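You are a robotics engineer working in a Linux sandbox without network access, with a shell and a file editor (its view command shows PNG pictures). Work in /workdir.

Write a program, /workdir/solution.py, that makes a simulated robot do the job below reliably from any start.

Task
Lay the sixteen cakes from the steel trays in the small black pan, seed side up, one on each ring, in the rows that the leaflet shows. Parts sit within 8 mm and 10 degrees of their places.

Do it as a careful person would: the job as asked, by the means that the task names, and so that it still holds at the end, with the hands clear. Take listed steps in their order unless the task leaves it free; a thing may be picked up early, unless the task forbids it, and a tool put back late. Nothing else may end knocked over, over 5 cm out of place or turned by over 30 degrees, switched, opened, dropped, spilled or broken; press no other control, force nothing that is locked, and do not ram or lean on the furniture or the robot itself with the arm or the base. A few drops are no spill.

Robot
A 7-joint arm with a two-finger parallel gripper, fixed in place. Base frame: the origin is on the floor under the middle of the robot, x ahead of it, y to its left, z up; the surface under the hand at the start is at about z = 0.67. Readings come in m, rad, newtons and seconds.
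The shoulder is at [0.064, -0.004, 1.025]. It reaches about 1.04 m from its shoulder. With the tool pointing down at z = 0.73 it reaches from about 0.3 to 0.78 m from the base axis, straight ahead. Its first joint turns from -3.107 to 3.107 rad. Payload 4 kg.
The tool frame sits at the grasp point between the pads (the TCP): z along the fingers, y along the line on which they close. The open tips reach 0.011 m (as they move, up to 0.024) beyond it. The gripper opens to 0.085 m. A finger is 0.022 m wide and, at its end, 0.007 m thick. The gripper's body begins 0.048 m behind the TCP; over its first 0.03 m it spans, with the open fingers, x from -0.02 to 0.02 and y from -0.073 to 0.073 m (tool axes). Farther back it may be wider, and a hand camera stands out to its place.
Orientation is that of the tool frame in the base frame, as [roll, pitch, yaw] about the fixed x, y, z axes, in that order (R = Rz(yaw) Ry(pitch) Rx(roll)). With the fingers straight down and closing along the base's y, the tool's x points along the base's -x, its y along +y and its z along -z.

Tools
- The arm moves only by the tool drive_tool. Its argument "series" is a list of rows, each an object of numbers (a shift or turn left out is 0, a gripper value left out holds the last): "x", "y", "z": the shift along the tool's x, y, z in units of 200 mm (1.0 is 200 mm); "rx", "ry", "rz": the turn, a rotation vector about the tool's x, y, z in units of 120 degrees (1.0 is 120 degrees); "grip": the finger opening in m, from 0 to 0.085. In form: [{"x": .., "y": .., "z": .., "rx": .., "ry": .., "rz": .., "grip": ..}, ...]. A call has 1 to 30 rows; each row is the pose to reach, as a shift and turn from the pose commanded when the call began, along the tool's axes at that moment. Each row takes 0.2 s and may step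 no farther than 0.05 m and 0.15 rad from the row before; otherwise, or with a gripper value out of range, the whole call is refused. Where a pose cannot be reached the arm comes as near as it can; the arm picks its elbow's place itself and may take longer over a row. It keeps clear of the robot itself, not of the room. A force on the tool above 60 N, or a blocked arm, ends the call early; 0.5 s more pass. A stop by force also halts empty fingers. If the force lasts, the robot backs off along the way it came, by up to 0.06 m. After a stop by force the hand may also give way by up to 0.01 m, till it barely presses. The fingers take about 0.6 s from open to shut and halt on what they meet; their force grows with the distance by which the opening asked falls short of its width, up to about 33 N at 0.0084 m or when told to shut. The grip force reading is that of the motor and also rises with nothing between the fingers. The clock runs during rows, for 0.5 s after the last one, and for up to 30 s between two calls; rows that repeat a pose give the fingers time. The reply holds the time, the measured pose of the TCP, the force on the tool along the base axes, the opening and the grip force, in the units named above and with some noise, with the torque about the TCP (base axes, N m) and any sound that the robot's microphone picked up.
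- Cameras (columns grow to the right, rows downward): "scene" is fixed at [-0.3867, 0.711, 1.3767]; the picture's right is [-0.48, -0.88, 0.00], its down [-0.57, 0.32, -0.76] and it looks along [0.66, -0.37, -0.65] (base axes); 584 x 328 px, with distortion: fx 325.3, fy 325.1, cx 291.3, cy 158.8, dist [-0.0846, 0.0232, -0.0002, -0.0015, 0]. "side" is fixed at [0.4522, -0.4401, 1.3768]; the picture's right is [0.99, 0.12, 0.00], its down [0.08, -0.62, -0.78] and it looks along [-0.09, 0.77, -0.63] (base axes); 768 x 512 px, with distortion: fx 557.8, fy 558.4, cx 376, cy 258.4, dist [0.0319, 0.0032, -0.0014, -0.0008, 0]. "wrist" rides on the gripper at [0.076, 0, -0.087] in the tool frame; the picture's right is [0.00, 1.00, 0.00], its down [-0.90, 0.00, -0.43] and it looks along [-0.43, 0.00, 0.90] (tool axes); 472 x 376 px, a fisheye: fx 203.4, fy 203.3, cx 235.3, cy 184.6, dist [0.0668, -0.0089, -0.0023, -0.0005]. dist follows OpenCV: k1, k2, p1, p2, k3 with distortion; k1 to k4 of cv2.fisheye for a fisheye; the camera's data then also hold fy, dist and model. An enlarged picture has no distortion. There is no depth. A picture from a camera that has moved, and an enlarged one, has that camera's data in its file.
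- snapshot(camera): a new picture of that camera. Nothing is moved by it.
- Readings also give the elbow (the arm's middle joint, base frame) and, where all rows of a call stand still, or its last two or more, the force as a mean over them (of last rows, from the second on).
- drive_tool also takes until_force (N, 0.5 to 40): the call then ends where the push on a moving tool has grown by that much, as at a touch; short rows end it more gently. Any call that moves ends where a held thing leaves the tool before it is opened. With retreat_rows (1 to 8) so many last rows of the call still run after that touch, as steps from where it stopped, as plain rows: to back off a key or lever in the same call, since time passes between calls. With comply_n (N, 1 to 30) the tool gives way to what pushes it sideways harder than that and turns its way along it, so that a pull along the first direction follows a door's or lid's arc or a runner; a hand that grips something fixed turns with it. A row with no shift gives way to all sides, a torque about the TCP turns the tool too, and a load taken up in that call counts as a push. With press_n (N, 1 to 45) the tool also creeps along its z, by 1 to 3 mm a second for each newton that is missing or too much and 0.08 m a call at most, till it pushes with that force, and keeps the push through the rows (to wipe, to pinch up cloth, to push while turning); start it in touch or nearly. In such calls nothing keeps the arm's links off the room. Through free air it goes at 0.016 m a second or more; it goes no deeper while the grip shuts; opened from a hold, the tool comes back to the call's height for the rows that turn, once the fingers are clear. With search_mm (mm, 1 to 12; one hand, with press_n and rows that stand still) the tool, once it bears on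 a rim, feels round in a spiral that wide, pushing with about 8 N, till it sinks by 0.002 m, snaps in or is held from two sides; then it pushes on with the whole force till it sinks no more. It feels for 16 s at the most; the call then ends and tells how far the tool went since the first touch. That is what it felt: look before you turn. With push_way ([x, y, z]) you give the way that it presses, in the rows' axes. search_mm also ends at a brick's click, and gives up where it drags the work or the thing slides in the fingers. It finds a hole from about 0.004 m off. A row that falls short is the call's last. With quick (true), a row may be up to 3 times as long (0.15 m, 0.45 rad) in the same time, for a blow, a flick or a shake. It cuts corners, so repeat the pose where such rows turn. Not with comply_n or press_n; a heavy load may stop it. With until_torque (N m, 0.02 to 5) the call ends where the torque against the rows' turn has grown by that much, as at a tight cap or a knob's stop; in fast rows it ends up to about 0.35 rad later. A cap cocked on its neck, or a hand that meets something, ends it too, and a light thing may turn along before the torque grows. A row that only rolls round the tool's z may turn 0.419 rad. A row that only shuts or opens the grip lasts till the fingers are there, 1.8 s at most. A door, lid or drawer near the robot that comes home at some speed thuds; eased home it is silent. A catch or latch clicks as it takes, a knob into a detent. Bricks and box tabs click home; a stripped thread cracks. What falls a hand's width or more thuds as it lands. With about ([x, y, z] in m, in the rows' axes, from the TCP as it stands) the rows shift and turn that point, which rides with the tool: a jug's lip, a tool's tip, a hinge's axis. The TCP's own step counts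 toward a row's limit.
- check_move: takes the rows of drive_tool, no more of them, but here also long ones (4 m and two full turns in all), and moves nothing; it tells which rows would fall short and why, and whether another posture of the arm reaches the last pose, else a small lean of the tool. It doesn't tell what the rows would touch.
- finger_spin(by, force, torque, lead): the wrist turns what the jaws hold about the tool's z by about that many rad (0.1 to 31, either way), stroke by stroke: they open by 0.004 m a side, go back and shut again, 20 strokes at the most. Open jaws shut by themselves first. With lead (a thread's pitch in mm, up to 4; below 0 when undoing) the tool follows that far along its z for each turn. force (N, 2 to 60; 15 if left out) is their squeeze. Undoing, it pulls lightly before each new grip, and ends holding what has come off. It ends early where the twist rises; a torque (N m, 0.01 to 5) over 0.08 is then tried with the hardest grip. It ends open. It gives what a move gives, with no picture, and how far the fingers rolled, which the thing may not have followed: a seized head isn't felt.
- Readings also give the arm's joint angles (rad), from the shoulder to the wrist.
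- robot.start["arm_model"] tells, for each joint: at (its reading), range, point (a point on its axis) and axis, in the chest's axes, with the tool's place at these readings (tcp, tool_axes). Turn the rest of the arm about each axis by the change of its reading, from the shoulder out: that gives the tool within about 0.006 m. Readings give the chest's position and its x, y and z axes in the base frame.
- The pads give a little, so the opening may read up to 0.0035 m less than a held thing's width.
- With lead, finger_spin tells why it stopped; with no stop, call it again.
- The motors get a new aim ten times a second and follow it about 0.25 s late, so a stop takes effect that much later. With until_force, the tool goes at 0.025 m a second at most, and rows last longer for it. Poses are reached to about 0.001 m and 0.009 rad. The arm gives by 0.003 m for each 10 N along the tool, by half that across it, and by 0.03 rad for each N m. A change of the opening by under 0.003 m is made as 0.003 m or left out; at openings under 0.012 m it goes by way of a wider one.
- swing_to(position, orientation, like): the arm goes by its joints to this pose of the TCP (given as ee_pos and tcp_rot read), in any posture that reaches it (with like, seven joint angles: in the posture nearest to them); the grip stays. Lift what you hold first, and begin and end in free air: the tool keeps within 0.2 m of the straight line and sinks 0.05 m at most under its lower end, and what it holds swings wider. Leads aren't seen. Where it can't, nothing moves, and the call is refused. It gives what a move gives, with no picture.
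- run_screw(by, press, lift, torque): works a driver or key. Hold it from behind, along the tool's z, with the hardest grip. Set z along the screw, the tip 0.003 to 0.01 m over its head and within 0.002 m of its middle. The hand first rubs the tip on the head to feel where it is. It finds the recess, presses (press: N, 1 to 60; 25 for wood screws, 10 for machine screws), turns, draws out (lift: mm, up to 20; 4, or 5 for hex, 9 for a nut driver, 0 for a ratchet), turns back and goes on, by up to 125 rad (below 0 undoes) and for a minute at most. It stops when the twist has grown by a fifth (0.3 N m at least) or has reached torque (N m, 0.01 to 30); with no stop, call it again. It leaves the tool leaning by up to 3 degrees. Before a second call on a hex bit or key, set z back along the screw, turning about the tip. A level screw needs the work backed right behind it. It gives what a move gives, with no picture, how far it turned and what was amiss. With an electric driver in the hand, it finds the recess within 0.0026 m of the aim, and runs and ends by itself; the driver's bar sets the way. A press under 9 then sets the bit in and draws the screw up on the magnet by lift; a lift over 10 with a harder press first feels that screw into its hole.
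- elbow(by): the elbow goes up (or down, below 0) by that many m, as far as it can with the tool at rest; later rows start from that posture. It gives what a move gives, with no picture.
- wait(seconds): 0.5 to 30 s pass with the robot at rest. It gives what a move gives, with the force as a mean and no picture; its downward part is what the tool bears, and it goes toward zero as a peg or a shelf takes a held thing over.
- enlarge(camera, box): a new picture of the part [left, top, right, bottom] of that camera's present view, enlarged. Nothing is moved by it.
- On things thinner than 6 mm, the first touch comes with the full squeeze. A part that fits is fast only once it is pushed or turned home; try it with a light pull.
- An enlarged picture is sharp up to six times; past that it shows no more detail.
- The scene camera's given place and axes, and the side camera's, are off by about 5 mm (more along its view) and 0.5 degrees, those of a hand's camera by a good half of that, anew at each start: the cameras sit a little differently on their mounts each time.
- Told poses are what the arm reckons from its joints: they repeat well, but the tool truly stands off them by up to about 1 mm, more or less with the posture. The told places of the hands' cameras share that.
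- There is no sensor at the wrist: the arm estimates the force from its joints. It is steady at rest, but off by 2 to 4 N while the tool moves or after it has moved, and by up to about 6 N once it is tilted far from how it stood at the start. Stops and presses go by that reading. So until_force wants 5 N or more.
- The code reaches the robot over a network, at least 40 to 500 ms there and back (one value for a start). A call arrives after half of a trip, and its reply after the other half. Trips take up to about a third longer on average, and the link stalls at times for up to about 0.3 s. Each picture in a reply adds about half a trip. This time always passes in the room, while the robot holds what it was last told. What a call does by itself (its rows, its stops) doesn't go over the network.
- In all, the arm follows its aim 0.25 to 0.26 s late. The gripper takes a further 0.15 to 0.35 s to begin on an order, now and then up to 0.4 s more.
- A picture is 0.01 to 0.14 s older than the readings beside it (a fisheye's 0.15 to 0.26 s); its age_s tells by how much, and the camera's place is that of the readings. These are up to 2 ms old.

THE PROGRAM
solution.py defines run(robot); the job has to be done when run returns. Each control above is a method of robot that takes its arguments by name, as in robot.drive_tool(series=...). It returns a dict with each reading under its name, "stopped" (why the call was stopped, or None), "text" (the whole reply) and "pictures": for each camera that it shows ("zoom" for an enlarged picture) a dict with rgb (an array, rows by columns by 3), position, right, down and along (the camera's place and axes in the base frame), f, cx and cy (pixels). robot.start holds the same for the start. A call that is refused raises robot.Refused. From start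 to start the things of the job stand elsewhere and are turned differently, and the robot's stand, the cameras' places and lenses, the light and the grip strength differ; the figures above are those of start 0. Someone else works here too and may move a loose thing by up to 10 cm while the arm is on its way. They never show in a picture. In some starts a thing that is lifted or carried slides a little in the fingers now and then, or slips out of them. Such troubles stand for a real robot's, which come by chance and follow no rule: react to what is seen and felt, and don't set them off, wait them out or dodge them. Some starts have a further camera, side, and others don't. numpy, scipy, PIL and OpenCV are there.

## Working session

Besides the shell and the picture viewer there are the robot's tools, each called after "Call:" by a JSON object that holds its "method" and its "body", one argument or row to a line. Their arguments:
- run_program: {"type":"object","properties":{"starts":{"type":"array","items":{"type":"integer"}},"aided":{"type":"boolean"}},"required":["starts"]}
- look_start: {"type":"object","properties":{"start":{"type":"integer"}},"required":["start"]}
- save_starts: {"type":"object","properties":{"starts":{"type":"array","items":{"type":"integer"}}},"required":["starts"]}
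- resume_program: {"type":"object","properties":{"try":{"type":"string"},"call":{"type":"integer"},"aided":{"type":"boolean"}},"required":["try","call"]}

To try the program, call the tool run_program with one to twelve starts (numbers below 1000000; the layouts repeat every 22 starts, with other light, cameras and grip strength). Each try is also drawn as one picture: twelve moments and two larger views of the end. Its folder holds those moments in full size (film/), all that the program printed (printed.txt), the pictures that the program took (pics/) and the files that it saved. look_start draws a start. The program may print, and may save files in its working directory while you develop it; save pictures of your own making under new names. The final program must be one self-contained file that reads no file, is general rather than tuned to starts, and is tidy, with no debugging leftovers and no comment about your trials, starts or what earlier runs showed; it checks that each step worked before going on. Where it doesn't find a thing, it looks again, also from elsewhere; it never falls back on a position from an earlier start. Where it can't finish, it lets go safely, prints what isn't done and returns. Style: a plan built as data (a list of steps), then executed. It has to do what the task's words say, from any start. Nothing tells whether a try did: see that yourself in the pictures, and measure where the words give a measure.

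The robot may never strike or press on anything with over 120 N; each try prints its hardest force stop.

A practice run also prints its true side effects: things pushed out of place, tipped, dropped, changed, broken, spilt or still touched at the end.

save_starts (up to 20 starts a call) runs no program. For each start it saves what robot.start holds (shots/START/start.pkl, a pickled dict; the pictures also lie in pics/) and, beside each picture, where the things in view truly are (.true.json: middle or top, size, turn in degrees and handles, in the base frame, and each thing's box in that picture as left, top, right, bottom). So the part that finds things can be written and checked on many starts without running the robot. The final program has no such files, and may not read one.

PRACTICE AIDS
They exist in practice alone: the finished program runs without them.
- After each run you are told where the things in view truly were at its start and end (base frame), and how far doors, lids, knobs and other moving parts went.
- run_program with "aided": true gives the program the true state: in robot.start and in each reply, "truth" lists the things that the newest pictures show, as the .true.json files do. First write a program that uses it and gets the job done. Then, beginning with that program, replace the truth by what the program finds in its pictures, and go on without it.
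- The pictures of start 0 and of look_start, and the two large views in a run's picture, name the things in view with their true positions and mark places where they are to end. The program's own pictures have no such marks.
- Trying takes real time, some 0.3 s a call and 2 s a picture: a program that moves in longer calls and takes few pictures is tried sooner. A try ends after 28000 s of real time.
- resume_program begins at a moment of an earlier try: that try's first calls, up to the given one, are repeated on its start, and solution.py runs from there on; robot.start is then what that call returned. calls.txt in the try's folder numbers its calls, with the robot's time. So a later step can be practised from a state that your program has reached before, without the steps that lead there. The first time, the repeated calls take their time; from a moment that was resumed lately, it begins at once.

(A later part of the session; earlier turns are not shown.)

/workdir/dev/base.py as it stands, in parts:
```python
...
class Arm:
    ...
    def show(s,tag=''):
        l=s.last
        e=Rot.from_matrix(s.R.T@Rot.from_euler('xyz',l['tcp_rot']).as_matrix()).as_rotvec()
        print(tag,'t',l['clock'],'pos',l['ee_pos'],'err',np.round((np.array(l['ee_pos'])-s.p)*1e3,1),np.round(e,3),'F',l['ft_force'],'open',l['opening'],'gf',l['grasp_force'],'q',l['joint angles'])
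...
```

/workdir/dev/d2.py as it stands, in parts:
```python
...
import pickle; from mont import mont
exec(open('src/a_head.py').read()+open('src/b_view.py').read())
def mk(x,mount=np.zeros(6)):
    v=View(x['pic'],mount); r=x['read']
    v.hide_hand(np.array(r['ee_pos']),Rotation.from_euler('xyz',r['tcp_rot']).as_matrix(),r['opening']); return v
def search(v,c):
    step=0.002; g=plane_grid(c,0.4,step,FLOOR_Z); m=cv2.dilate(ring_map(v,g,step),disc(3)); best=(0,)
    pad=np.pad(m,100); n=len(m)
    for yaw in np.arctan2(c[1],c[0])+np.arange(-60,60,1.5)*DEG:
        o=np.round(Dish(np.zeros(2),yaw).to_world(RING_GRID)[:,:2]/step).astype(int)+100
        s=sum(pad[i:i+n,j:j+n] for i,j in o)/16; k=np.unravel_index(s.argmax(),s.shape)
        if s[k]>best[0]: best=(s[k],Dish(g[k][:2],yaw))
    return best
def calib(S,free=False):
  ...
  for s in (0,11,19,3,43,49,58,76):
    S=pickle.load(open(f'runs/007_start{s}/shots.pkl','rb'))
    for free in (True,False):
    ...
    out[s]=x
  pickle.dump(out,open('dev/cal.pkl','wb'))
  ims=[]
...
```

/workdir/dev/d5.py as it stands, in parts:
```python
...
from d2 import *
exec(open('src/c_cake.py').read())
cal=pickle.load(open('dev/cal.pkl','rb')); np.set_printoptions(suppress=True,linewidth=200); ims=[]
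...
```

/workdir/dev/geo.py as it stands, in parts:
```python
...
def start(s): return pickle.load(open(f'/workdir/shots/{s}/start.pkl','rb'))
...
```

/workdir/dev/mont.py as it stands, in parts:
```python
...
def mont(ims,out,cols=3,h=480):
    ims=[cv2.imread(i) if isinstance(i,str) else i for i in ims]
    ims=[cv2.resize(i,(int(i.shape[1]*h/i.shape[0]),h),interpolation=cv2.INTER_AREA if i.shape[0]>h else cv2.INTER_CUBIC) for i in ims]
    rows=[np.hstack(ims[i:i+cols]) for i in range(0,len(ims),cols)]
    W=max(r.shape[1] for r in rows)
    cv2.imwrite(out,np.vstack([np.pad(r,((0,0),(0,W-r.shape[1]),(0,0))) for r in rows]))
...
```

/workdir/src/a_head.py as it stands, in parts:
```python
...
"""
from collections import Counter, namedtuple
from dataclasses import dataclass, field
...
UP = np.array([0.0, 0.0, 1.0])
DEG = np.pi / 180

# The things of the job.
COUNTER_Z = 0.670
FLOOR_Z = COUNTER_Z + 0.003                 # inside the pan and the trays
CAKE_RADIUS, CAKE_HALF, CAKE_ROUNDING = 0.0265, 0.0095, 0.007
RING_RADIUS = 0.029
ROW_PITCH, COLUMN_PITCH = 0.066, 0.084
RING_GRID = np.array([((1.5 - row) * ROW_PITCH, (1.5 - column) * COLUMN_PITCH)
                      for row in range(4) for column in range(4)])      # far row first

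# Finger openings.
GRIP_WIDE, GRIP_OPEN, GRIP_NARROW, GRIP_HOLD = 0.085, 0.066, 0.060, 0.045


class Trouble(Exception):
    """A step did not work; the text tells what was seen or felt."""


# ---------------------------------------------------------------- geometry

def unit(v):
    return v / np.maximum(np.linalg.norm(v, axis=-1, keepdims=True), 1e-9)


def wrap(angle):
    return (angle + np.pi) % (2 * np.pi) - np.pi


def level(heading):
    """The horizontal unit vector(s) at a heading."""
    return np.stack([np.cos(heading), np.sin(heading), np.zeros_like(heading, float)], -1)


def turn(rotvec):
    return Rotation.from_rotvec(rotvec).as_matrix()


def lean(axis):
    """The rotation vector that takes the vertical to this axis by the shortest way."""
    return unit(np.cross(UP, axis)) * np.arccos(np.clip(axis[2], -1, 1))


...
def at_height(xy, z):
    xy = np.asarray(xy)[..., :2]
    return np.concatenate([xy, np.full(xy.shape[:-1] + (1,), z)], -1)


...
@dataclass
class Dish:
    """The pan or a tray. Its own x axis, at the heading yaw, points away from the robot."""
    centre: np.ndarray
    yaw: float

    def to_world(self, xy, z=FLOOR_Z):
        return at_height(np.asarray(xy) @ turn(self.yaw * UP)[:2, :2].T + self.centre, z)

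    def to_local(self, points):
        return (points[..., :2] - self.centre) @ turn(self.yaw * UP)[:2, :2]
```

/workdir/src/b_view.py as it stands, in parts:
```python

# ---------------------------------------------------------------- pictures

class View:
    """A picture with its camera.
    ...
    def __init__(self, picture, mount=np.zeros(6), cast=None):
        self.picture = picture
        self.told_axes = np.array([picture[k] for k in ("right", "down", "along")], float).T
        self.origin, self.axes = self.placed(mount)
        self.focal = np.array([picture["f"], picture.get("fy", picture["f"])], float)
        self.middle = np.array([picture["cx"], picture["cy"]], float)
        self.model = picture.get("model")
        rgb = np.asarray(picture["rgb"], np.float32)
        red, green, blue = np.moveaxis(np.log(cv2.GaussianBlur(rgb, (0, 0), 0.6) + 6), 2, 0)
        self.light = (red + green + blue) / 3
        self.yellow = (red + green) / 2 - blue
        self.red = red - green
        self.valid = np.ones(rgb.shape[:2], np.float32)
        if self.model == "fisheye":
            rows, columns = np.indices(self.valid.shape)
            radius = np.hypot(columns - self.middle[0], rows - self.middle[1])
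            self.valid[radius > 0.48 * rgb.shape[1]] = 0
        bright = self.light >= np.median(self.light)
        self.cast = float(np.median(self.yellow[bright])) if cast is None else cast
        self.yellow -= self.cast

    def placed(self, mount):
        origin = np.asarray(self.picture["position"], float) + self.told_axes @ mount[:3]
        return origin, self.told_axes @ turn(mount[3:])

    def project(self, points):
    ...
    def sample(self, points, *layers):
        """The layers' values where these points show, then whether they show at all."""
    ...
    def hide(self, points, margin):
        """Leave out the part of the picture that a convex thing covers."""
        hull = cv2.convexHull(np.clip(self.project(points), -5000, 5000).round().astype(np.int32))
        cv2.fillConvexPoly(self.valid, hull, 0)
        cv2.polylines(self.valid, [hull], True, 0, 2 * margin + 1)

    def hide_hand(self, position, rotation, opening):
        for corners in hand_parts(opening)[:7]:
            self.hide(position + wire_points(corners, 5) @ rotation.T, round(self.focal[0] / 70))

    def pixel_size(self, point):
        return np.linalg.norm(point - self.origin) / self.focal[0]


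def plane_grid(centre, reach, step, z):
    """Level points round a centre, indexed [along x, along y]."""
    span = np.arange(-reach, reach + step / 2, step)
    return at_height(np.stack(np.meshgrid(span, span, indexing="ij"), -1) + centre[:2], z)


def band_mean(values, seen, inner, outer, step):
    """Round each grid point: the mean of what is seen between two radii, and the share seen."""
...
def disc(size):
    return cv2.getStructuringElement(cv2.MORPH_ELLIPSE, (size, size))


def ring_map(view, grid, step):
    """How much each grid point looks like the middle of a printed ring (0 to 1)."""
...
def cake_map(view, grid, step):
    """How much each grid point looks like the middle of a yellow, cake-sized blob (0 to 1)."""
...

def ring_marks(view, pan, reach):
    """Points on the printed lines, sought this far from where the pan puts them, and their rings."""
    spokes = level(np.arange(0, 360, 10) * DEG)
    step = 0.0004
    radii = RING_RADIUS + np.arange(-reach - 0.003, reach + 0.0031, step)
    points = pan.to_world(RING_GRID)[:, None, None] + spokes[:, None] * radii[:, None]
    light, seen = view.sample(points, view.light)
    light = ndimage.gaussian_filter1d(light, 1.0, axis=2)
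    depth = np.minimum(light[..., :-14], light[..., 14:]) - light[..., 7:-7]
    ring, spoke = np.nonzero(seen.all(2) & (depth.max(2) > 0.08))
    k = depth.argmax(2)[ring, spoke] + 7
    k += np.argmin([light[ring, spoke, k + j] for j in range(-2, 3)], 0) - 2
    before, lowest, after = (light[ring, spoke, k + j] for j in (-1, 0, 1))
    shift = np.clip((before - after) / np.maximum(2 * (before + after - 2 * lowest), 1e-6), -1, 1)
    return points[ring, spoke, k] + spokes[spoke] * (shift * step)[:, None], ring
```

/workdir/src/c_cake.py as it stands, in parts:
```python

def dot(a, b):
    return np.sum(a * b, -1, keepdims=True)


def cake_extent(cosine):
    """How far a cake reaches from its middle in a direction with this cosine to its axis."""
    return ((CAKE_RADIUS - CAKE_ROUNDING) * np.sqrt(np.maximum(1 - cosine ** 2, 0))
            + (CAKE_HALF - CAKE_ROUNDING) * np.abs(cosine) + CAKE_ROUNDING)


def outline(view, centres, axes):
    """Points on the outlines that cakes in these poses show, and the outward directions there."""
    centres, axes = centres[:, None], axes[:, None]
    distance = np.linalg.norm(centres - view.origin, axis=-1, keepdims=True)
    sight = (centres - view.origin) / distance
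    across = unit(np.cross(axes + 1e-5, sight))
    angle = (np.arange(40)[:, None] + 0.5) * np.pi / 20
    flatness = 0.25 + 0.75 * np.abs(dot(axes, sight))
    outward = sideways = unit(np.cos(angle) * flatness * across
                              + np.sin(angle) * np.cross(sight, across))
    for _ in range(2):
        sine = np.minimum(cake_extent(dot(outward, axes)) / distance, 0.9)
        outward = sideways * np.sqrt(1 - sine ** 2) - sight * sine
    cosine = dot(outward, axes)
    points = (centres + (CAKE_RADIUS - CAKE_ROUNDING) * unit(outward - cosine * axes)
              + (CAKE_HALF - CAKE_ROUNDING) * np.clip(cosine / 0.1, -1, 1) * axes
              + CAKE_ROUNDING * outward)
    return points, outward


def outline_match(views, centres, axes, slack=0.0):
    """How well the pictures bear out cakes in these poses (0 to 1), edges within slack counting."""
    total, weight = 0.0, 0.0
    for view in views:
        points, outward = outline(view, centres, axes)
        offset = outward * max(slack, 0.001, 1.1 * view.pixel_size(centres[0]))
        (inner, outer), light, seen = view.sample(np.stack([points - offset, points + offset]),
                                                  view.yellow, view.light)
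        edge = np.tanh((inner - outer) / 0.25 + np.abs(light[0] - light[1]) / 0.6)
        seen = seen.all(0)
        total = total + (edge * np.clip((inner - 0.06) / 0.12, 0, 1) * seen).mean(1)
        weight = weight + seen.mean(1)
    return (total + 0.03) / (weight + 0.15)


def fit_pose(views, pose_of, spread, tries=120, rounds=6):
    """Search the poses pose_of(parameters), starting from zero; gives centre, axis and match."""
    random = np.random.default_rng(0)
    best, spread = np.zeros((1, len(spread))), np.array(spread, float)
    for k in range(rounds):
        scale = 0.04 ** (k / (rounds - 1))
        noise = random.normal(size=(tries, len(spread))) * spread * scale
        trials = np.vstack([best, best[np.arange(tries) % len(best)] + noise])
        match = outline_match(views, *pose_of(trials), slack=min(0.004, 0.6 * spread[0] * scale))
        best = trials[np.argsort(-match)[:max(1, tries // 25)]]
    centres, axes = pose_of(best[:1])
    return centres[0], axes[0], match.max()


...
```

View /workdir/v/a.png

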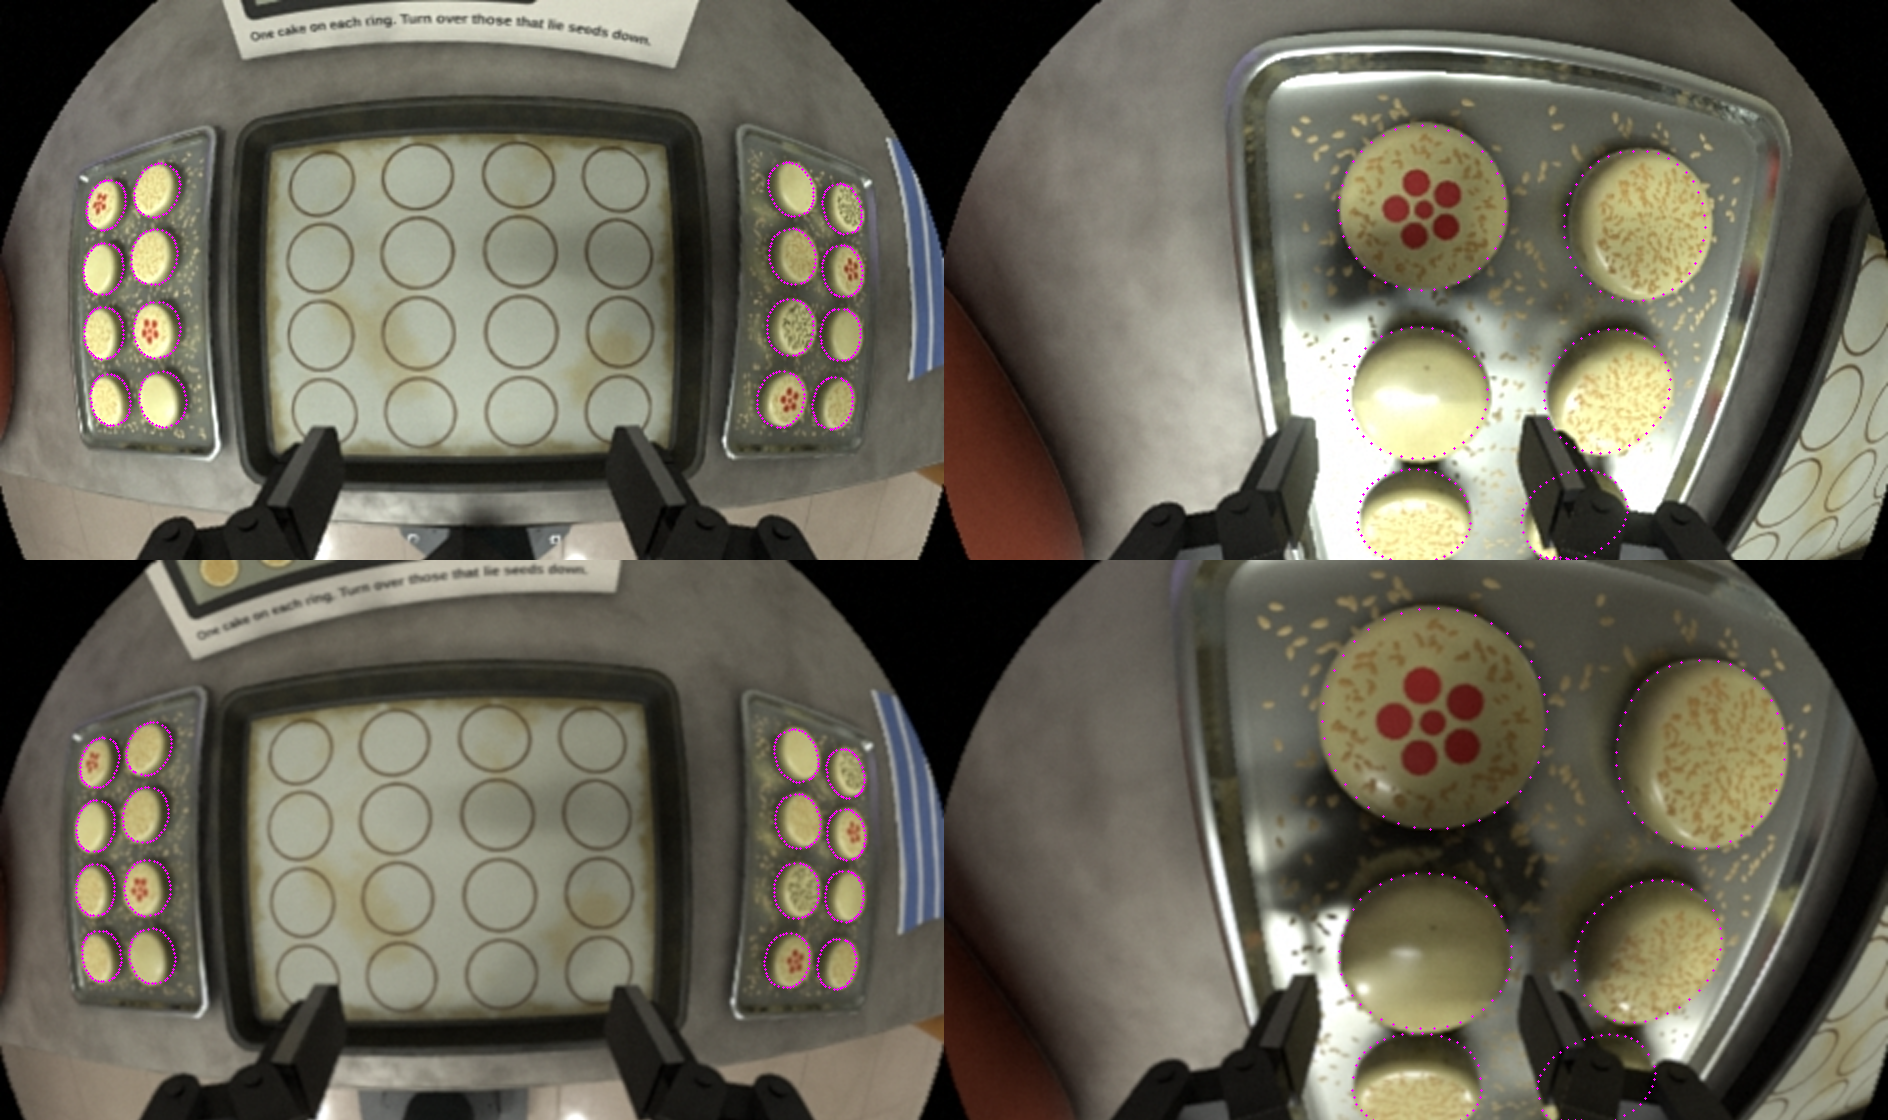

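```bash
cd /workdir; sed -i 's/self.middle = np.array(\[picture\["cx"\], picture\["cy"\]\], float)/self.middle = np.array([picture["cx"], picture["cy"]], float) - 0.5/' src/b_view.py; cat > dev/d6.py <<'E'
import sys,time; sys.path.insert(0,'dev')
from d2 import *
np.set_printoptions(suppress=True,linewidth=200); ims=[]
cal={s:calib(pickle.load(open(f'runs/007_start{s}/shots.pkl','rb')),True)[1].x for s in (0,11,19,3,43,49,58,76)}
pickle.dump(cal,open('dev/cal.pkl','wb'))
def onleaf(d,u,h,ln): return d.to_world(np.stack([h*np.sin(ln),u],-1),0)+UP*(COUNTER_Z+h*np.cos(ln))[...,None]
for s in (0,19,3,43):
    S=pickle.load(open(f'runs/007_start{s}/shots.pkl','rb')); x0=cal[s]; pan=Dish(x0[6:8],x0[8]); V=[mk(x,x0[:6]) for x in S]
    o=np.arange(-0.008,0.008,0.0002); t=np.linspace(-.7,.7,30); out=[]
    for v in V[1:3]:
      for sx,sy in((1,0),(-1,0),(0,1),(0,-1)):
        P=np.stack(np.broadcast_arrays(sx*(.136+o)[None]+(sx==0)*.136*t[:,None],sy*(.176+o)[None]+(sy==0)*.176*t[:,None]),-1)
        l,ok=v.sample(pan.to_world(P,FLOOR_Z+x0[9]),np.exp(v.light)); ok=ok.all(1)
        if ok.sum()>5: out.append(round(float(o[np.argmin(ndimage.gaussian_filter1d(l[ok].mean(0),3,order=1))]+(.136 if sx else .176))*1e3,1))
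    print(s,'paper',out)
    d=Dish(pan.to_world([0.24,0])[:2],pan.yaw); H,U=np.meshgrid(np.arange(0.34,-0.03,-0.001),np.arange(0.3,-0.3,-0.001),indexing='ij'); G=onleaf(d,U,H,0.45); R=[]
    side=View(pickle.load(open(f'shots/{s%22}/start.pkl','rb'))['pictures']['wrist'],x0[:6])
    for v in V+([side] if s<22 else []):
        y,ok=v.sample(G,v.yellow); m=ndimage.binary_fill_holes((cv2.GaussianBlur(y,(0,0),1.5)>0.14)&ok); m=ndimage.binary_opening(m,disc(15)); lab,n=ndimage.label(m); B=[]
        for k,sl in enumerate(ndimage.find_objects(lab)):
            a=(lab[sl]==k+1).sum()
            if 500<a<1800: B.append(G[lab==k+1].mean(0))
        if len(B)==16:
            B=np.array(B); B=B[np.argsort(-B[:,2])].reshape(4,4,3); B=np.array([r[np.argsort(-pan.to_local(r)[:,1])] for r in B]).reshape(16,3); R.append((v,unit(B-v.origin)))
    print(len(R),[v.origin.round(2) for v,_ in R])
    P=[]
    for k in range(16):
        A=[np.eye(3)-np.outer(r[k],r[k]) for v,r in R]; P.append(np.linalg.lstsq(np.vstack(A),np.concatenate([a@v.origin for a,(v,_) in zip(A,R)]),rcond=None)[0])
    P=np.array(P).reshape(4,4,3); du=(P[:,0]-P[:,3]).mean(0)/3; dh=(P[0]-P[3]).mean(0)/3; ln=np.arccos(unit(dh)[2]); c=P.mean((0,1)); h0=(c[2]-COUNTER_Z)/np.cos(ln)
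    print('pitch',np.linalg.norm(du),np.linalg.norm(dh),'lean',ln/DEG,'h0',h0,'base',pan.to_local(c-unit(dh)*h0))
    d=Dish((c-unit(dh)*h0)[:2],np.arctan2(du[1],du[0])-np.pi/2); uv=V[6].project(onleaf(d,U,H,ln)).astype(np.float32); im=cv2.remap(V[6].picture['rgb'],uv,None,cv2.INTER_CUBIC)[:,:,::-1].copy()
    for k in range(-300,301,50): cv2.line(im,(300-k,330),(300-k,350),(0,0,255)); cv2.putText(im,str(k),(290-k,365),0,0.35,(255,0,0)); cv2.line(im,(0,340-k),(600,340-k),(0,0,255))
    ims.append(im)
mont(ims,'v/a.png',2,370)
E
python3 dev/d6.py
```

```text
0 paper [136.2, 136.0, 176.2, 176.0, 136.4, 135.8, 175.8, 176.2]
1 [array([0.3 , 0.33, 1.1 ])]
pitch 0.04667336984081142 0.10784465105433859 lean 30.404458687271955 h0 0.199261670626893 base [0.34530024 0.08126923]
19 paper [136.0, 136.0, 175.8, 175.8, 135.6, 135.8, 175.2, 175.6]
1 [array([ 0.42, -0.27,  1.  ])]
pitch 0.021428362492946166 0.10969377954007833 lean 57.887038087815526 h0 0.5507289940944162 base [0.42783153 0.21251626]
3 paper [135.8, 135.8, 176.0, 175.6, 135.8, 135.6, 175.4, 175.4]
1 [array([0.3 , 0.38, 1.01])]
pitch 0.0076194856711002965 0.10569251831815901 lean 58.097863083522796 h0 0.5731398894677292 base [0.43052039 0.14235604]
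43 paper [136.2, 136.2, 176.4, 176.2, 136.8, 136.6, 176.4, 176.6]
1 [array([0.4 , 0.28, 1.01])]
pitch 0.01605255123542233 0.10299103714496953 lean 59.27361880140882 h0 0.5784921548854821 base [0.44561568 0.1595196 ]
```

View /workdir/v/a.png

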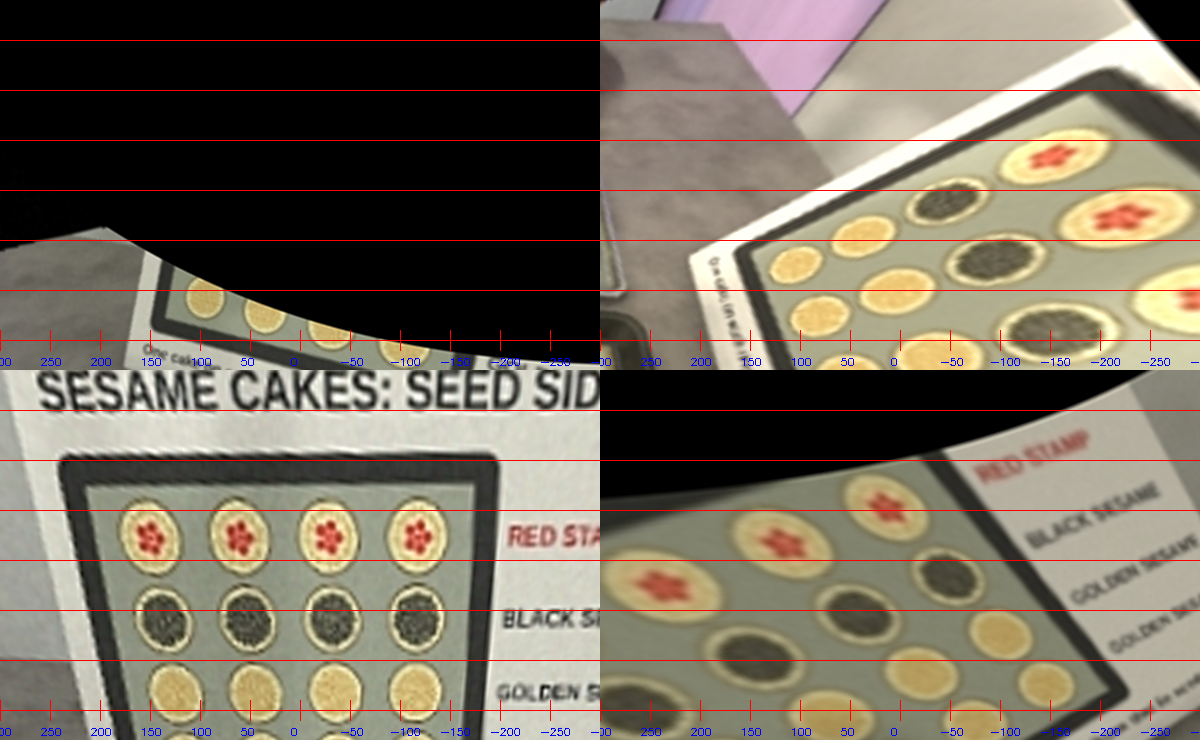

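```bash
cd /workdir; cat > dev/d7.py <<'E'
import sys,time; sys.path.insert(0,'dev')
from d2 import *
np.set_printoptions(suppress=True,linewidth=200,precision=4)
P=pickle.load(open('shots/0/start.pkl','rb'))['pictures']; a,b=View(P['side']),View(P['scene'])
C=[least_squares(lambda x:np.r_[a.project(x)-p,b.project(x)-q],[0.5,0.5,0.8]).x for p,q in(((432,66),(111,119)),((589,136),(198,53)),((503,286),(243,124)),((376,188),(181,197)))]
C=np.array(C); print(C); u=unit(C[0]+C[3]-C[1]-C[2]); h=C[0]+C[1]-C[2]-C[3]; print(np.linalg.norm(C[0]-C[1]),np.linalg.norm(C[3]-C[2]),np.linalg.norm(h)/2,np.arccos(unit(h)[2])/DEG); h=unit(h); o=(C[2]+C[3])/2
for p in((433,115),(487,145),(408,169),(457,203)): print(least_squares(lambda x:a.project(o+x[0]*u+x[1]*h)-p,[0,0.1]).x)
E
python3 dev/d7.py
```

```text
[[0.4274 0.7856 0.9295]
 [0.709  0.4746 0.9351]
 [0.5979 0.3774 0.6675]
 [0.3195 0.6822 0.6794]]
0.41965523954955325 0.4130074529686597 0.2984087362983204 29.840275135861216
[0.1427 0.2091]
[-0.0236  0.2091]
[0.1424 0.0807]
[-0.0225  0.0795]
```

```bash
cd /workdir; python3 - <<'E'
s=open('src/a_head.py').read()
a=s.index('# The things of the job.'); b=s.index('class Trouble')
s=s[:a]+'''# The things of the job.
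COUNTER_Z = 0.670
FLOOR_Z = COUNTER_Z + 0.0035                # inside the pan and the trays
PAPER_Z = FLOOR_Z + 0.0005
CAKE_RADIUS, CAKE_HALF, CAKE_ROUNDING = 0.0265, 0.0095, 0.0075
RING_RADIUS = 0.0292
RING_GRID = np.array([((1.5 - row) * 0.066, (1.5 - column) * 0.084)
                      for row in range(4) for column in range(4)])      # far row first
PAPER_HALF = np.array([0.136, 0.176])
Wall = namedtuple("Wall", "floor_half flare width top")
PAN_WALL = Wall(np.array([0.139, 0.179]), 0.010, 0.020, COUNTER_Z + 0.033)
TRAY_WALL = Wall(np.array([0.146, 0.091]), 0.005, 0.013, COUNTER_Z + 0.018)
LEAFLET_HALF_WIDTH, LEAFLET_LENGTH, LEAFLET_LEAN = 0.21, 0.297, 30 * DEG
PICTURE_SCALE, PICTURE_MIDDLE = 0.655, (0.1445, 0.06)       # of the pan as the leaflet shows it

# The arm, and its finger openings. A cake is held with about 3 N, half of what dents it.
SHOULDER = np.array([0.06, 0.0, 1.025])
UPPER_ARM, FOREARM, HAND_LENGTH = 0.4208, 0.3143, 0.3095
CAMERA_PLACE = np.array([0.076, 0.0, -0.087])
GRIP_WIDE, GRIP_OPEN, GRIP_NARROW, GRIP_HOLD = 0.085, 0.066, 0.059, 0.045


'''+s[b:]
s=s.replace('''    """The pan or a tray. Its own x axis, at the heading yaw, points away from the robot."""''','''    """Where the pan, a tray or the leaflet stands. Its x axis, at yaw, points away from us."""''').replace('class Dish','class Frame')
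s=s.replace('from collections import Counter, namedtuple','import copy\nfrom collections import Counter, namedtuple')
s=s.replace('''def wrap(angle):''','''def dot(a, b):
    return np.sum(a * b, -1, keepdims=True)


def apart(a, b):
    return np.linalg.norm(a - b, axis=-1)


def wrap(angle):''')
s+='''
def cake_extent(cosine):
    """How far a cake reaches from its middle in a direction with this cosine to its axis."""
    return ((CAKE_RADIUS - CAKE_ROUNDING) * np.sqrt(np.maximum(1 - cosine ** 2, 0))
            + (CAKE_HALF - CAKE_ROUNDING) * np.abs(cosine) + CAKE_ROUNDING)


@dataclass(eq=False)
class Cake:
    """votes tell what the face on the side of the axis shows: red, black, golden or plain."""
    centre: np.ndarray
    axis: np.ndarray
    votes: Counter = field(default_factory=Counter)

    @property
    def face(self):
        return self.votes.most_common(1)[0][0] if self.votes else None

    @property
    def flat(self):
        return self.axis[2] > 0.999 and self.centre[2] < FLOOR_Z + CAKE_HALF + 0.004

    def distance(self, points):
        """From its surface to the points; below zero inside."""
        along = np.abs((points - self.centre) @ self.axis)
        across = np.sqrt(np.maximum(apart(points, self.centre) ** 2 - along ** 2, 0))
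        return np.hypot(np.maximum(across - CAKE_RADIUS + CAKE_ROUNDING, 0),
                        np.maximum(along - CAKE_HALF + CAKE_ROUNDING, 0)) - CAKE_ROUNDING


def leaflet_shape(places):
    """Places on the card (up from its lower edge, left of its middle) as x, y and height."""
    up, left = np.moveaxis(np.asarray(places), -1, 0)
    return np.stack([up * np.sin(LEAFLET_LEAN), left, COUNTER_Z + up * np.cos(LEAFLET_LEAN)], -1)


def stood_at(poses, points):
    """Points (x, y, height) of a thing, for each of its poses (x, y, yaw) on the counter."""
    x, y, yaw = np.asarray(poses).T[..., None]
    cos, sin = np.cos(yaw), np.sin(yaw)
    return np.stack(np.broadcast_arrays(x + cos * points[:, 0] - sin * points[:, 1],
                                        y + sin * points[:, 0] + cos * points[:, 1],
                                        points[:, 2]), -1)

'''
open('src/a_head.py','w').write(s)
s=open('src/b_view.py').read()
s=s[:s.index('def ring_marks')]
s=s.replace('''    def pixel_size(self, point):''','''    def without(self, cakes):
        """A copy in which these cakes are left out."""
        view = copy.copy(self)
        view.valid = self.valid.copy()
        for cake in cakes:
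            if unit(cake.centre - self.origin) @ self.axes[:, 2] > 0.3:
                view.hide(outline(self, cake.centre[None], cake.axis[None])[0][0], 1)
        return view

    def share_seen(self, centre, axis=UP):
        """How much of the outline of a cake there would show."""
        return self.sample(outline(self, centre[None], axis[None])[0])[0].mean()

    def pixel_size(self, point):''')
s+='''def search(score, spread, tries, rounds=6):
    """Maximise score(parameter rows, scale) by ever finer random steps from zero."""
    random = np.random.default_rng(0)
    best = np.zeros((1, len(spread)))
    for scale in np.geomspace(1, 0.04, rounds):
        steps = random.normal(size=(tries, len(spread))) * spread * scale
        trials = np.vstack([best, best[np.arange(tries) % len(best)] + steps])
        scores = score(trials, scale)
        best = trials[np.argsort(-scores)[:max(1, tries // 25)]]
    return best[0], scores.max()

'''
open('src/b_view.py','w').write(s)
s=open('src/c_cake.py').read()
s='\n# ---------------------------------------------------------------- seeing the cakes\n\n'+s[s.index('def outline(view'):s.index('def fit_pose')]+'''def fit_pose(views, pose_of, spread, tries=100):
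    """The best of the cake poses pose_of(parameters): its centre, its axis and its match."""
    def score(trials, scale):
        return outline_match(views, *pose_of(trials), slack=min(0.004, 0.6 * spread[0] * scale))

    best, match = search(score, np.array(spread), tries)
    centres, axes = pose_of(best[None])
    return centres[0], axes[0], match


def fit_resting(views, near, axis=UP, spread=0.005):
    """Fit a cake that keeps its height and its slant, but may have slid or swivelled."""
    def pose_of(p):
        return near + at_height(p, 0), Rotation.from_rotvec(p[:, 2:] * UP).apply(axis)

    return fit_pose(views, pose_of, [spread, spread, 0.08])


def fit_free(views, near, axis):
    """Fit a cake in any pose near this one."""
    sideways = turn(lean(axis))[:, :2].T

    def pose_of(p):
        centres, axes = near + p[:, :3], unit(axis + p[:, 3:] @ sideways)
        centres[:, 2] = np.maximum(centres[:, 2], COUNTER_Z + cake_extent(axes[:, 2]))
        return centres, axes

    return fit_pose(views, pose_of, [0.004, 0.004, 0.004, 0.2, 0.2], tries=300)


def fit_held(view, cake, rotation):
    """Fit a cake that may have slid or pivoted between the fingers."""
    def pose_of(p):
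        return (cake.centre + p[:, :2] @ rotation[:, [0, 2]].T,
                Rotation.from_rotvec(p[:, 2:] * rotation[:, 1]).apply(cake.axis))

    unmoved = fit_pose([view], pose_of, [0.0004, 0.0004, 0.01], tries=25)[2]
    centre, axis, match = fit_pose([view], pose_of, [0.004, 0.004, 0.12], tries=400)
    return (centre, axis) if match > max(unmoved + 0.08, 0.3) else (cake.centre, cake.axis)


def blobs(views, centre, reach):
    """Where the nearest of the views shows a yellow blob of a cake's size, the clearest first."""
    step = 0.002
    grid = plane_grid(centre, reach, step, FLOOR_Z + CAKE_HALF)
    ranges = [apart(grid, view.origin)
              + (band_mean(*[view.sample(grid)[0]] * 2, -1, CAKE_RADIUS, step)[1] < 0.9)
              for view in views]
    likeness = np.choose(np.argmin(ranges, 0), [cake_map(view, grid, step) for view in views])
    peaks = (likeness > 0.25) & (likeness == ndimage.maximum_filter(likeness, 21))
    peaks &= np.min(ranges, 0) % 1 < 0.5
    return grid[peaks][np.argsort(-likeness[peaks])]


def cakes_near(views, place, known):
    """All further cakes that close views from several sides show round a place, however they lie."""
    grid = np.concatenate([plane_grid(place, 0.04, 0.004, z).reshape(-1, 3)
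                           for z in np.arange(COUNTER_Z + CAKE_HALF, COUNTER_Z + 0.052, 0.0035)])
    for view in views:
        smooth = cv2.GaussianBlur(np.minimum(view.yellow, 0.3), (0, 0),
                                  0.004 / view.pixel_size(place))
        yellow, seen = view.sample(grid[None], smooth)
        grid = grid[(yellow[0] > 0.1) | ~seen[0]]
        if not len(grid):
            return []
    slants = np.array([UP] + [np.cos(s * DEG) * UP + np.sin(s * DEG) * level(h * DEG)
                              for s in (22, 45, 68, 90)
                              for h in range(0, 180 if s == 90 else 360, 45 if s == 22 else 20)])
    centres, axes = np.repeat(grid, len(slants), 0), np.tile(slants, (len(grid), 1))
    lowest = centres[:, 2] - cake_extent(axes[:, 2])
    possible = (lowest > COUNTER_Z - 0.002) & (lowest < PAN_WALL.top + 0.002)
    centres, axes = centres[possible], axes[possible]
    free = ~overlaps(centres, axes, known)
    centres, axes = centres[free], axes[free]
    match = np.concatenate([outline_match(views, centres[k:k + 4000], axes[k:k + 4000], 0.003)
                            for k in range(0, len(centres), 4000)] + [[]])
    found = []
    while len(match) and match.max() > 0.25:
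        seeds = np.argsort(-match)[:4]
        centre, axis, best = max((fit_free(views, centres[k], axes[k]) for k in seeds),
                                 key=lambda fit: fit[2])
        if best < 0.3:
            break
        cake = settled(views, centre, axis, best)
        if not overlaps(cake.centre[None], cake.axis[None], known + found)[0]:
            found.append(cake)
        match[overlaps(centres, axes, [cake])] = 0
        match[seeds] = 0
    return found


def overlaps(centres, axes, cakes):
    """Whether cakes in these poses would reach deep into any of the given cakes."""
    result = np.zeros(len(centres), bool)
    for cake in cakes:
        near = np.flatnonzero(apart(centres, cake.centre) < 2 * CAKE_RADIUS)
        toward = cake.centre - centres[near]
        toward = unit(toward - dot(toward, axes[near]) * axes[near])
        for radius in (0, 0.01, CAKE_RADIUS - CAKE_ROUNDING):
            result[near] |= cake.distance(centres[near] + radius * toward) < 0.002
    return result


def settled(views, centre, axis, match):
    """The cake as fitted, or in a plain resting pose where that explains the pictures as well."""
    axis = axis * (1 if axis[2] >= 0 else -1)
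    for rest in (UP, unit(at_height(axis, 0))):
        if axis @ rest < np.cos(15 * DEG):
            continue
        heights = [z + cake_extent(rest[2]) for z in (FLOOR_Z, FLOOR_Z + 2 * CAKE_HALF)]
        height = min(heights, key=lambda z: abs(z - centre[2]))
        place, way, plain_match = fit_resting(views, at_height(centre, height), rest, 0.002)
        if plain_match > 0.9 * match or (abs(height - centre[2]) < 0.0025
                                         and axis @ rest > np.cos(8 * DEG)):
            return Cake(place, way)
    return Cake(centre, axis)


def face_marks(view, centre, axis):
    """Measures of the face on the side of this axis, or None where it doesn't show well."""
    pixel = view.pixel_size(centre)
    if pixel > 0.0011 or unit(view.origin - centre) @ axis < 0.45:
        return None
    face = plane_grid(np.zeros(2), 0.02, 0.00025, CAKE_HALF)
    *layers, seen = view.sample(centre + face @ turn(lean(axis)).T,
                                view.light, view.yellow, view.red)
    middle = np.linalg.norm(face[..., :2], axis=-1) < 0.016
    if seen[middle].mean() < 0.98:
        return None
    light, yellow, red = (cv2.GaussianBlur(layer, (0, 0), 2) for layer in layers)
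    shade, tint = ((layer - cv2.GaussianBlur(layer, (0, 0), 7))[middle] for layer in (light, yellow))
    stamp = np.mean(red[middle] > np.percentile(red[middle], 25) + 0.3)
    return stamp, np.median(np.abs(shade)), np.median(np.abs(tint))


def read_face(view, centre, axis):
    """What a face shows: a red stamp, dark speckles, orange speckles or none."""
    marks = face_marks(view, centre, axis)
    if marks is None:
        return None
    stamp, shade, tint = marks
    if stamp > 0.1:
        return "red"
    if shade > 0.025 and shade > 2.6 * tint:
        return "black"
    return "golden" if tint > 0.0055 else "plain"


def vote_face(view, cake):
    face = read_face(view, cake.centre, cake.axis)
    if face:
        cake.votes[face] += 0.001 / view.pixel_size(cake.centre)

'''
open('src/c_cake.py','w').write(s)
E
cat > src/d_dish.py <<'E'

# ---------------------------------------------------------------- seeing pan, trays and leaflet

def seek_pan(views, centre, reach):
    """Where sixteen rings or cakes best form the pan's grid, and how well (0 to 1)."""
    step, pad = 0.0025, 70
    grid = plane_grid(centre, reach + 0.2, step, PAPER_Z)
    likeness = np.max([np.maximum(ring_map(view, grid, step),
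                                  0.6 * cake_map(view, grid + CAKE_HALF * UP, step))
                       for view in views], 0).astype(np.float32)
    size, padded = len(grid), np.pad(cv2.GaussianBlur(likeness, (0, 0), 0.7), pad)
    best = (0.0, Frame(centre[:2], 0.0))
    for yaw in np.arange(0, 180, 1.5) * DEG:
        shifts = np.round(Frame(0, yaw).to_world(RING_GRID)[:, :2] / step).astype(int) + pad
        score = sum(padded[i:i + size, j:j + size] for i, j in shifts) / len(shifts)
        if score.max() > best[0]:
            middle = grid[np.unravel_index(score.argmax(), score.shape)]
            away = level(yaw) @ middle > 0
            best = (score.max(), Frame(middle[:2], yaw if away else yaw - np.pi))
    return best[1], best[0]


def ring_marks(view, pan, reach):
    """Points on the printed lines, sought this far from where the pan puts them, and their rings."""
    spokes = level(np.arange(0, 360, 10) * DEG)
    step = 0.0004
    radii = RING_RADIUS + np.arange(-reach - 0.003, reach + 0.0031, step)
    points = pan.to_world(RING_GRID, PAPER_Z)[:, None, None] + spokes[:, None] * radii[:, None]
    light, seen = view.sample(points, view.light)
    light = ndimage.gaussian_filter1d(light, 1.0, axis=2)
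    depth = np.minimum(light[..., :-14], light[..., 14:]) - light[..., 7:-7]
    ring, spoke = np.nonzero(seen.all(2) & (depth.max(2) > 0.08))
    k = depth.argmax(2)[ring, spoke] + 7
    k += np.argmin([light[ring, spoke, k + j] for j in range(-2, 3)], 0) - 2
    before, lowest, after = (light[ring, spoke, k + j] for j in (-1, 0, 1))
    shift = np.clip((before - after) / np.maximum(2 * (before + after - 2 * lowest), 1e-6), -1, 1)
    return points[ring, spoke, k] + spokes[spoke] * (shift * step)[:, None], ring


def paper_marks(view, pan, reach):
    """For each side of the paper that shows: the axis across it, and points on its edge."""
    sides = []
    for axis, sign in product((0, 1), (1, -1)):
        if sign * pan.to_local(view.origin)[axis] > PAPER_HALF[axis] + 0.05:
            continue
        across = sign * (PAPER_HALF[axis] + np.arange(-reach, reach, 0.0002))
        along = np.linspace(-0.9, 0.9, 60) * PAPER_HALF[1 - axis]
        local = np.stack(np.meshgrid(across, along)[::1 - 2 * axis], -1)
        points = pan.to_world(local, PAPER_Z)
        light, seen = view.sample(points, view.light)
        slope = ndimage.gaussian_filter1d(np.exp(light), 4, axis=1, order=1)
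        rows = np.flatnonzero(seen.all(1) & (unit(view.origin - points[:, 0])[:, 2] > 0.55))
        if len(rows) >= 6:
            sides.append((axis, points[rows, slope.argmin(1)[rows]]))
    return sides


def fit_pan(views, pan):
    """The pan's pose, refined on its rings and the paper's edges; None if they aren't there."""
    for reach in (0.006, 0.004):
        rings = [ring_marks(view, pan, reach - 0.002) for view in views]
        sides = [side for view in views for side in paper_marks(view, pan, reach)]

        def misses(x):
            frame = Frame(x[:2], x[2])
            return ([apart(frame.to_local(points), RING_GRID[k]) - RING_RADIUS
                     for points, k in rings],
                    [np.abs(frame.to_local(points)[:, axis]) - PAPER_HALF[axis]
                     for axis, points in sides])

        start = np.append(pan.centre, pan.yaw)
        x = least_squares(lambda x: np.concatenate(sum(misses(x), [(x - start) * (1, 1, 0.2)])),
                          start, loss="cauchy", f_scale=reach / 5).x
        pan = Frame(x[:2], x[2])
    on_rings, on_sides = (np.abs(np.concatenate(part + [[]])) < 0.002 for part in misses(x))
    enough = on_rings.sum() + on_sides.sum() >= 40
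    return pan if enough and on_sides.sum() >= 0.75 * len(on_sides) else None


def fit_mount(views, pan):
    """How the hand camera truly sits on its mount, from the rings seen from several sides."""
    sightings = []
    for view in views:
        apparent = fit_pan([view], seek_pan([view], pan.centre, 0.02)[0])
        if apparent and apart(apparent.centre, pan.centre) < 0.025:
            points, ring = ring_marks(view, apparent, 0.003)
            sightings.append((view, (points - view.origin) @ view.axes, ring))
    if len(sightings) < len(views) - 1:
        return None

    def misses(x):
        rings = Frame(x[6:8], x[8]).to_world(RING_GRID, PAPER_Z + x[9])
        for view, rays, ring in sightings:
            origin, axes = view.placed(x[:6])
            rays = rays @ axes.T
            points = origin + rays * (PAPER_Z + x[9] - origin[2]) / rays[:, 2:]
            yield apart(points, rings[ring]) - RING_RADIUS

    def weighted(x):
        return np.concatenate([0.2 * np.arctan(miss / 0.001) for miss in misses(x)]
                              + [x[:3] / 0.003, x[3:6] / (0.3 * DEG), x[9:] / 0.0005])

    start = np.concatenate([np.zeros(6), pan.centre, [pan.yaw, 0]])
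    rough = least_squares(lambda x: np.concatenate([*misses(x), x[3:6], x[9:]]), start,
                          loss="soft_l1", f_scale=0.001).x
    x = least_squares(weighted, rough, x_scale=0.001).x
    agreed = max(np.median(np.abs(miss)) for miss in misses(x)) < 0.0012
    return x[:6] if agreed else None


def seek_tray(views, pan, side):
    """The tray on the pan's left (side 1) or right (-1) by the lines of its rim, or None."""
    step, reach = 0.002, 0.36
    middle = np.array([0.03, side * 0.37])
    local = plane_grid(middle, reach, step, 0)[..., :2]
    grid = pan.to_world(local, TRAY_WALL.top - 0.004)
    view = min(views, key=lambda view: apart(view.origin[:2], pan.to_world(middle)[:2]))
    light, yellow, seen = view.sample(grid, view.light, view.yellow)
    seen &= (np.abs(local) > PAN_WALL.floor_half + PAN_WALL.width).any(-1)
    seen = cv2.erode(seen.astype(np.uint8), disc(5))
    lines = [ndimage.gaussian_filter(seen * np.tanh(np.abs(
        ndimage.gaussian_filter(light, np.roll((0.5, 1.5), axis), np.roll((1, 0), axis))) / 0.06), 1.5)
        for axis in (0, 1)]
    half = TRAY_WALL.floor_half + TRAY_WALL.width / 2

    def score(poses):
        total = 0
        for axis, sign in product((0, 1), (1, -1)):
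            rim = np.roll([(sign, t) for t in np.linspace(-0.85, 0.85, 14)], axis, 1) * half
            cells = (stood_at(poses, at_height(rim, 0))[..., :2] + reach) / step
            total += np.sqrt(ndimage.map_coordinates(lines[axis], cells.T, order=1).mean(0)) / 4
        return total

    span = np.arange(-0.14, 0.141, 0.007)
    poses = np.array(list(product(span, span, np.arange(-27, 28, 3) * DEG)))
    rough = poses[score(poses).argmax()]
    change, best = search(lambda p, _: score(rough + p), np.array([0.004, 0.004, 0.03]), 100)
    x, y, yaw = rough + change
    return Frame(pan.to_world(middle + (x, y))[:2], pan.yaw + yaw) if best > 0.5 else None


def read_rows(view, pan):
    """Where the leaflet stands and the kind of cake in each row of its picture, or None."""
    discs = PICTURE_MIDDLE + PICTURE_SCALE * RING_GRID
    circle = level(np.arange(8) * np.pi / 4)[:, :2]
    gaps = np.array(list(product((-0.02, 0, 0.02), (-0.0275, 0.0275))))

    def look(poses, offsets, layer):
        points = stood_at(poses, leaflet_shape(discs[:, None] + offsets).reshape(-1, 3))
        return view.sample(points, layer)[0].reshape(len(poses), len(discs), -1).mean(2)

    yellow = np.clip(view.yellow, 0, 0.35)

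    def score(poses):
        return (look(poses, 0.0165 * circle, yellow) - look(poses, gaps, yellow)).mean(1)

    places = np.array(list(product(np.arange(0.16, 0.4, 0.008), np.arange(-0.18, 0.18, 0.009))))
    tried = [np.c_[pan.to_world(places)[:, :2], np.full(len(places), pan.yaw + yaw * DEG)]
             for yaw in range(-24, 25, 4)]
    rough = np.concatenate(tried)[np.concatenate([score(poses) for poses in tried]).argmax()]
    change, best = search(lambda p, _: score(rough + p), np.array([0.005, 0.005, 0.04]), 150)
    pose = (rough + change)[None]
    redder, lighter = ((look(pose, 0.005 * circle, layer) - look(pose, 0.0165 * circle, layer))[0]
                       for layer in (view.red, view.light))
    kinds = np.select([redder > 0.2, lighter < -0.3], ["red", "black"], "golden").reshape(4, 4)
    if best < 0.1 or (kinds != kinds[:, :1]).any():
        return None
    return Frame(pose[0, :2], pose[0, 2]), kinds[:, 0].tolist()

E
cat > dev/d8.py <<'E'
import sys,time,pickle; sys.path.insert(0,'dev')
exec(''.join(open(f'src/{n}.py').read() for n in('a_head','b_view','c_cake','d_dish')).replace('if best > 0.5 else None','if print(round(best,2),end=" ") or 1 else None').replace('    if best < 0.1 or','    print(round(best,2),redder.reshape(4,4).mean(1).round(2),lighter.reshape(4,4).mean(1).round(2))\n    if best < 0.1 or'))
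np.set_printoptions(suppress=True,linewidth=200,precision=3)
def mk(x,mount=np.zeros(6),cast=None):
    v=View(x['pic'],mount,cast); r=x['read']
    v.hide_hand(np.array(r['ee_pos']),Rotation.from_euler('xyz',r['tcp_rot']).as_matrix(),r['opening']); return v
for s in (0,11,19,3,43,49,58,76):
    S=pickle.load(open(f'runs/007_start{s}/shots.pkl','rb')); t0=time.time()
    v=mk(S[0]); p0,sc=seek_pan([v],v.origin,0.5); v=mk(S[1]); cast=v.cast; p,sc1=seek_pan([v],v.origin,0.2); p=fit_pan([v],p)
    m=fit_mount([mk(x,cast=cast) for x in S[1:6]],p); V=[mk(x,m,cast) for x in S]; p=fit_pan(V[1:2],p)
    print(s,round(sc,2),round(sc1,2),(p0.centre-p.centre)*1e3,m[:3]*1e3,m[3:]/DEG,round(p.yaw/DEG,2),round(time.time()-t0,1))
    T=np.array([t['centre'] for t in S[1]['truth']])
    for side in(1,-1):
        c=T[p.to_local(T)[:,1]*side>0]; ax=np.linalg.svd(c-c.mean(0))[2][0]
        for vs in (V[1:6],[v for v,x in zip(V,S) if x['tag'] in('tray','pan')]):
            t=seek_tray(vs,p,side); print((t.centre-c.mean(0)[:2]).round(3)*1e3,round(wrap(2*(t.yaw-np.arctan2(ax[1],ax[0])))/2/DEG,1),end=' | ')
    print(round(time.time()-t0,1))
    if s in(19,3,43): r=read_rows(V[7],p); print(r and (p.to_local(r[0].centre),(r[0].yaw-p.yaw)/DEG,r[1]))
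E
python3 dev/d8.py
```

```text
Traceback (most recent call last):
  File "/workdir/dev/d8.py", line 10, in <module>
    m=fit_mount([mk(x,cast=cast) for x in S[1:6]],p); V=[mk(x,m,cast) for x in S]; p=fit_pan(V[1:2],p)
                                                         ~~^^^^^^^^^^
  File "/workdir/dev/d8.py", line 5, in mk
    v=View(x['pic'],mount,cast); r=x['read']
  File "<string>", line 189, in __init__
  File "<string>", line 208, in placed
TypeError: 'NoneType' object is not subscriptable
```

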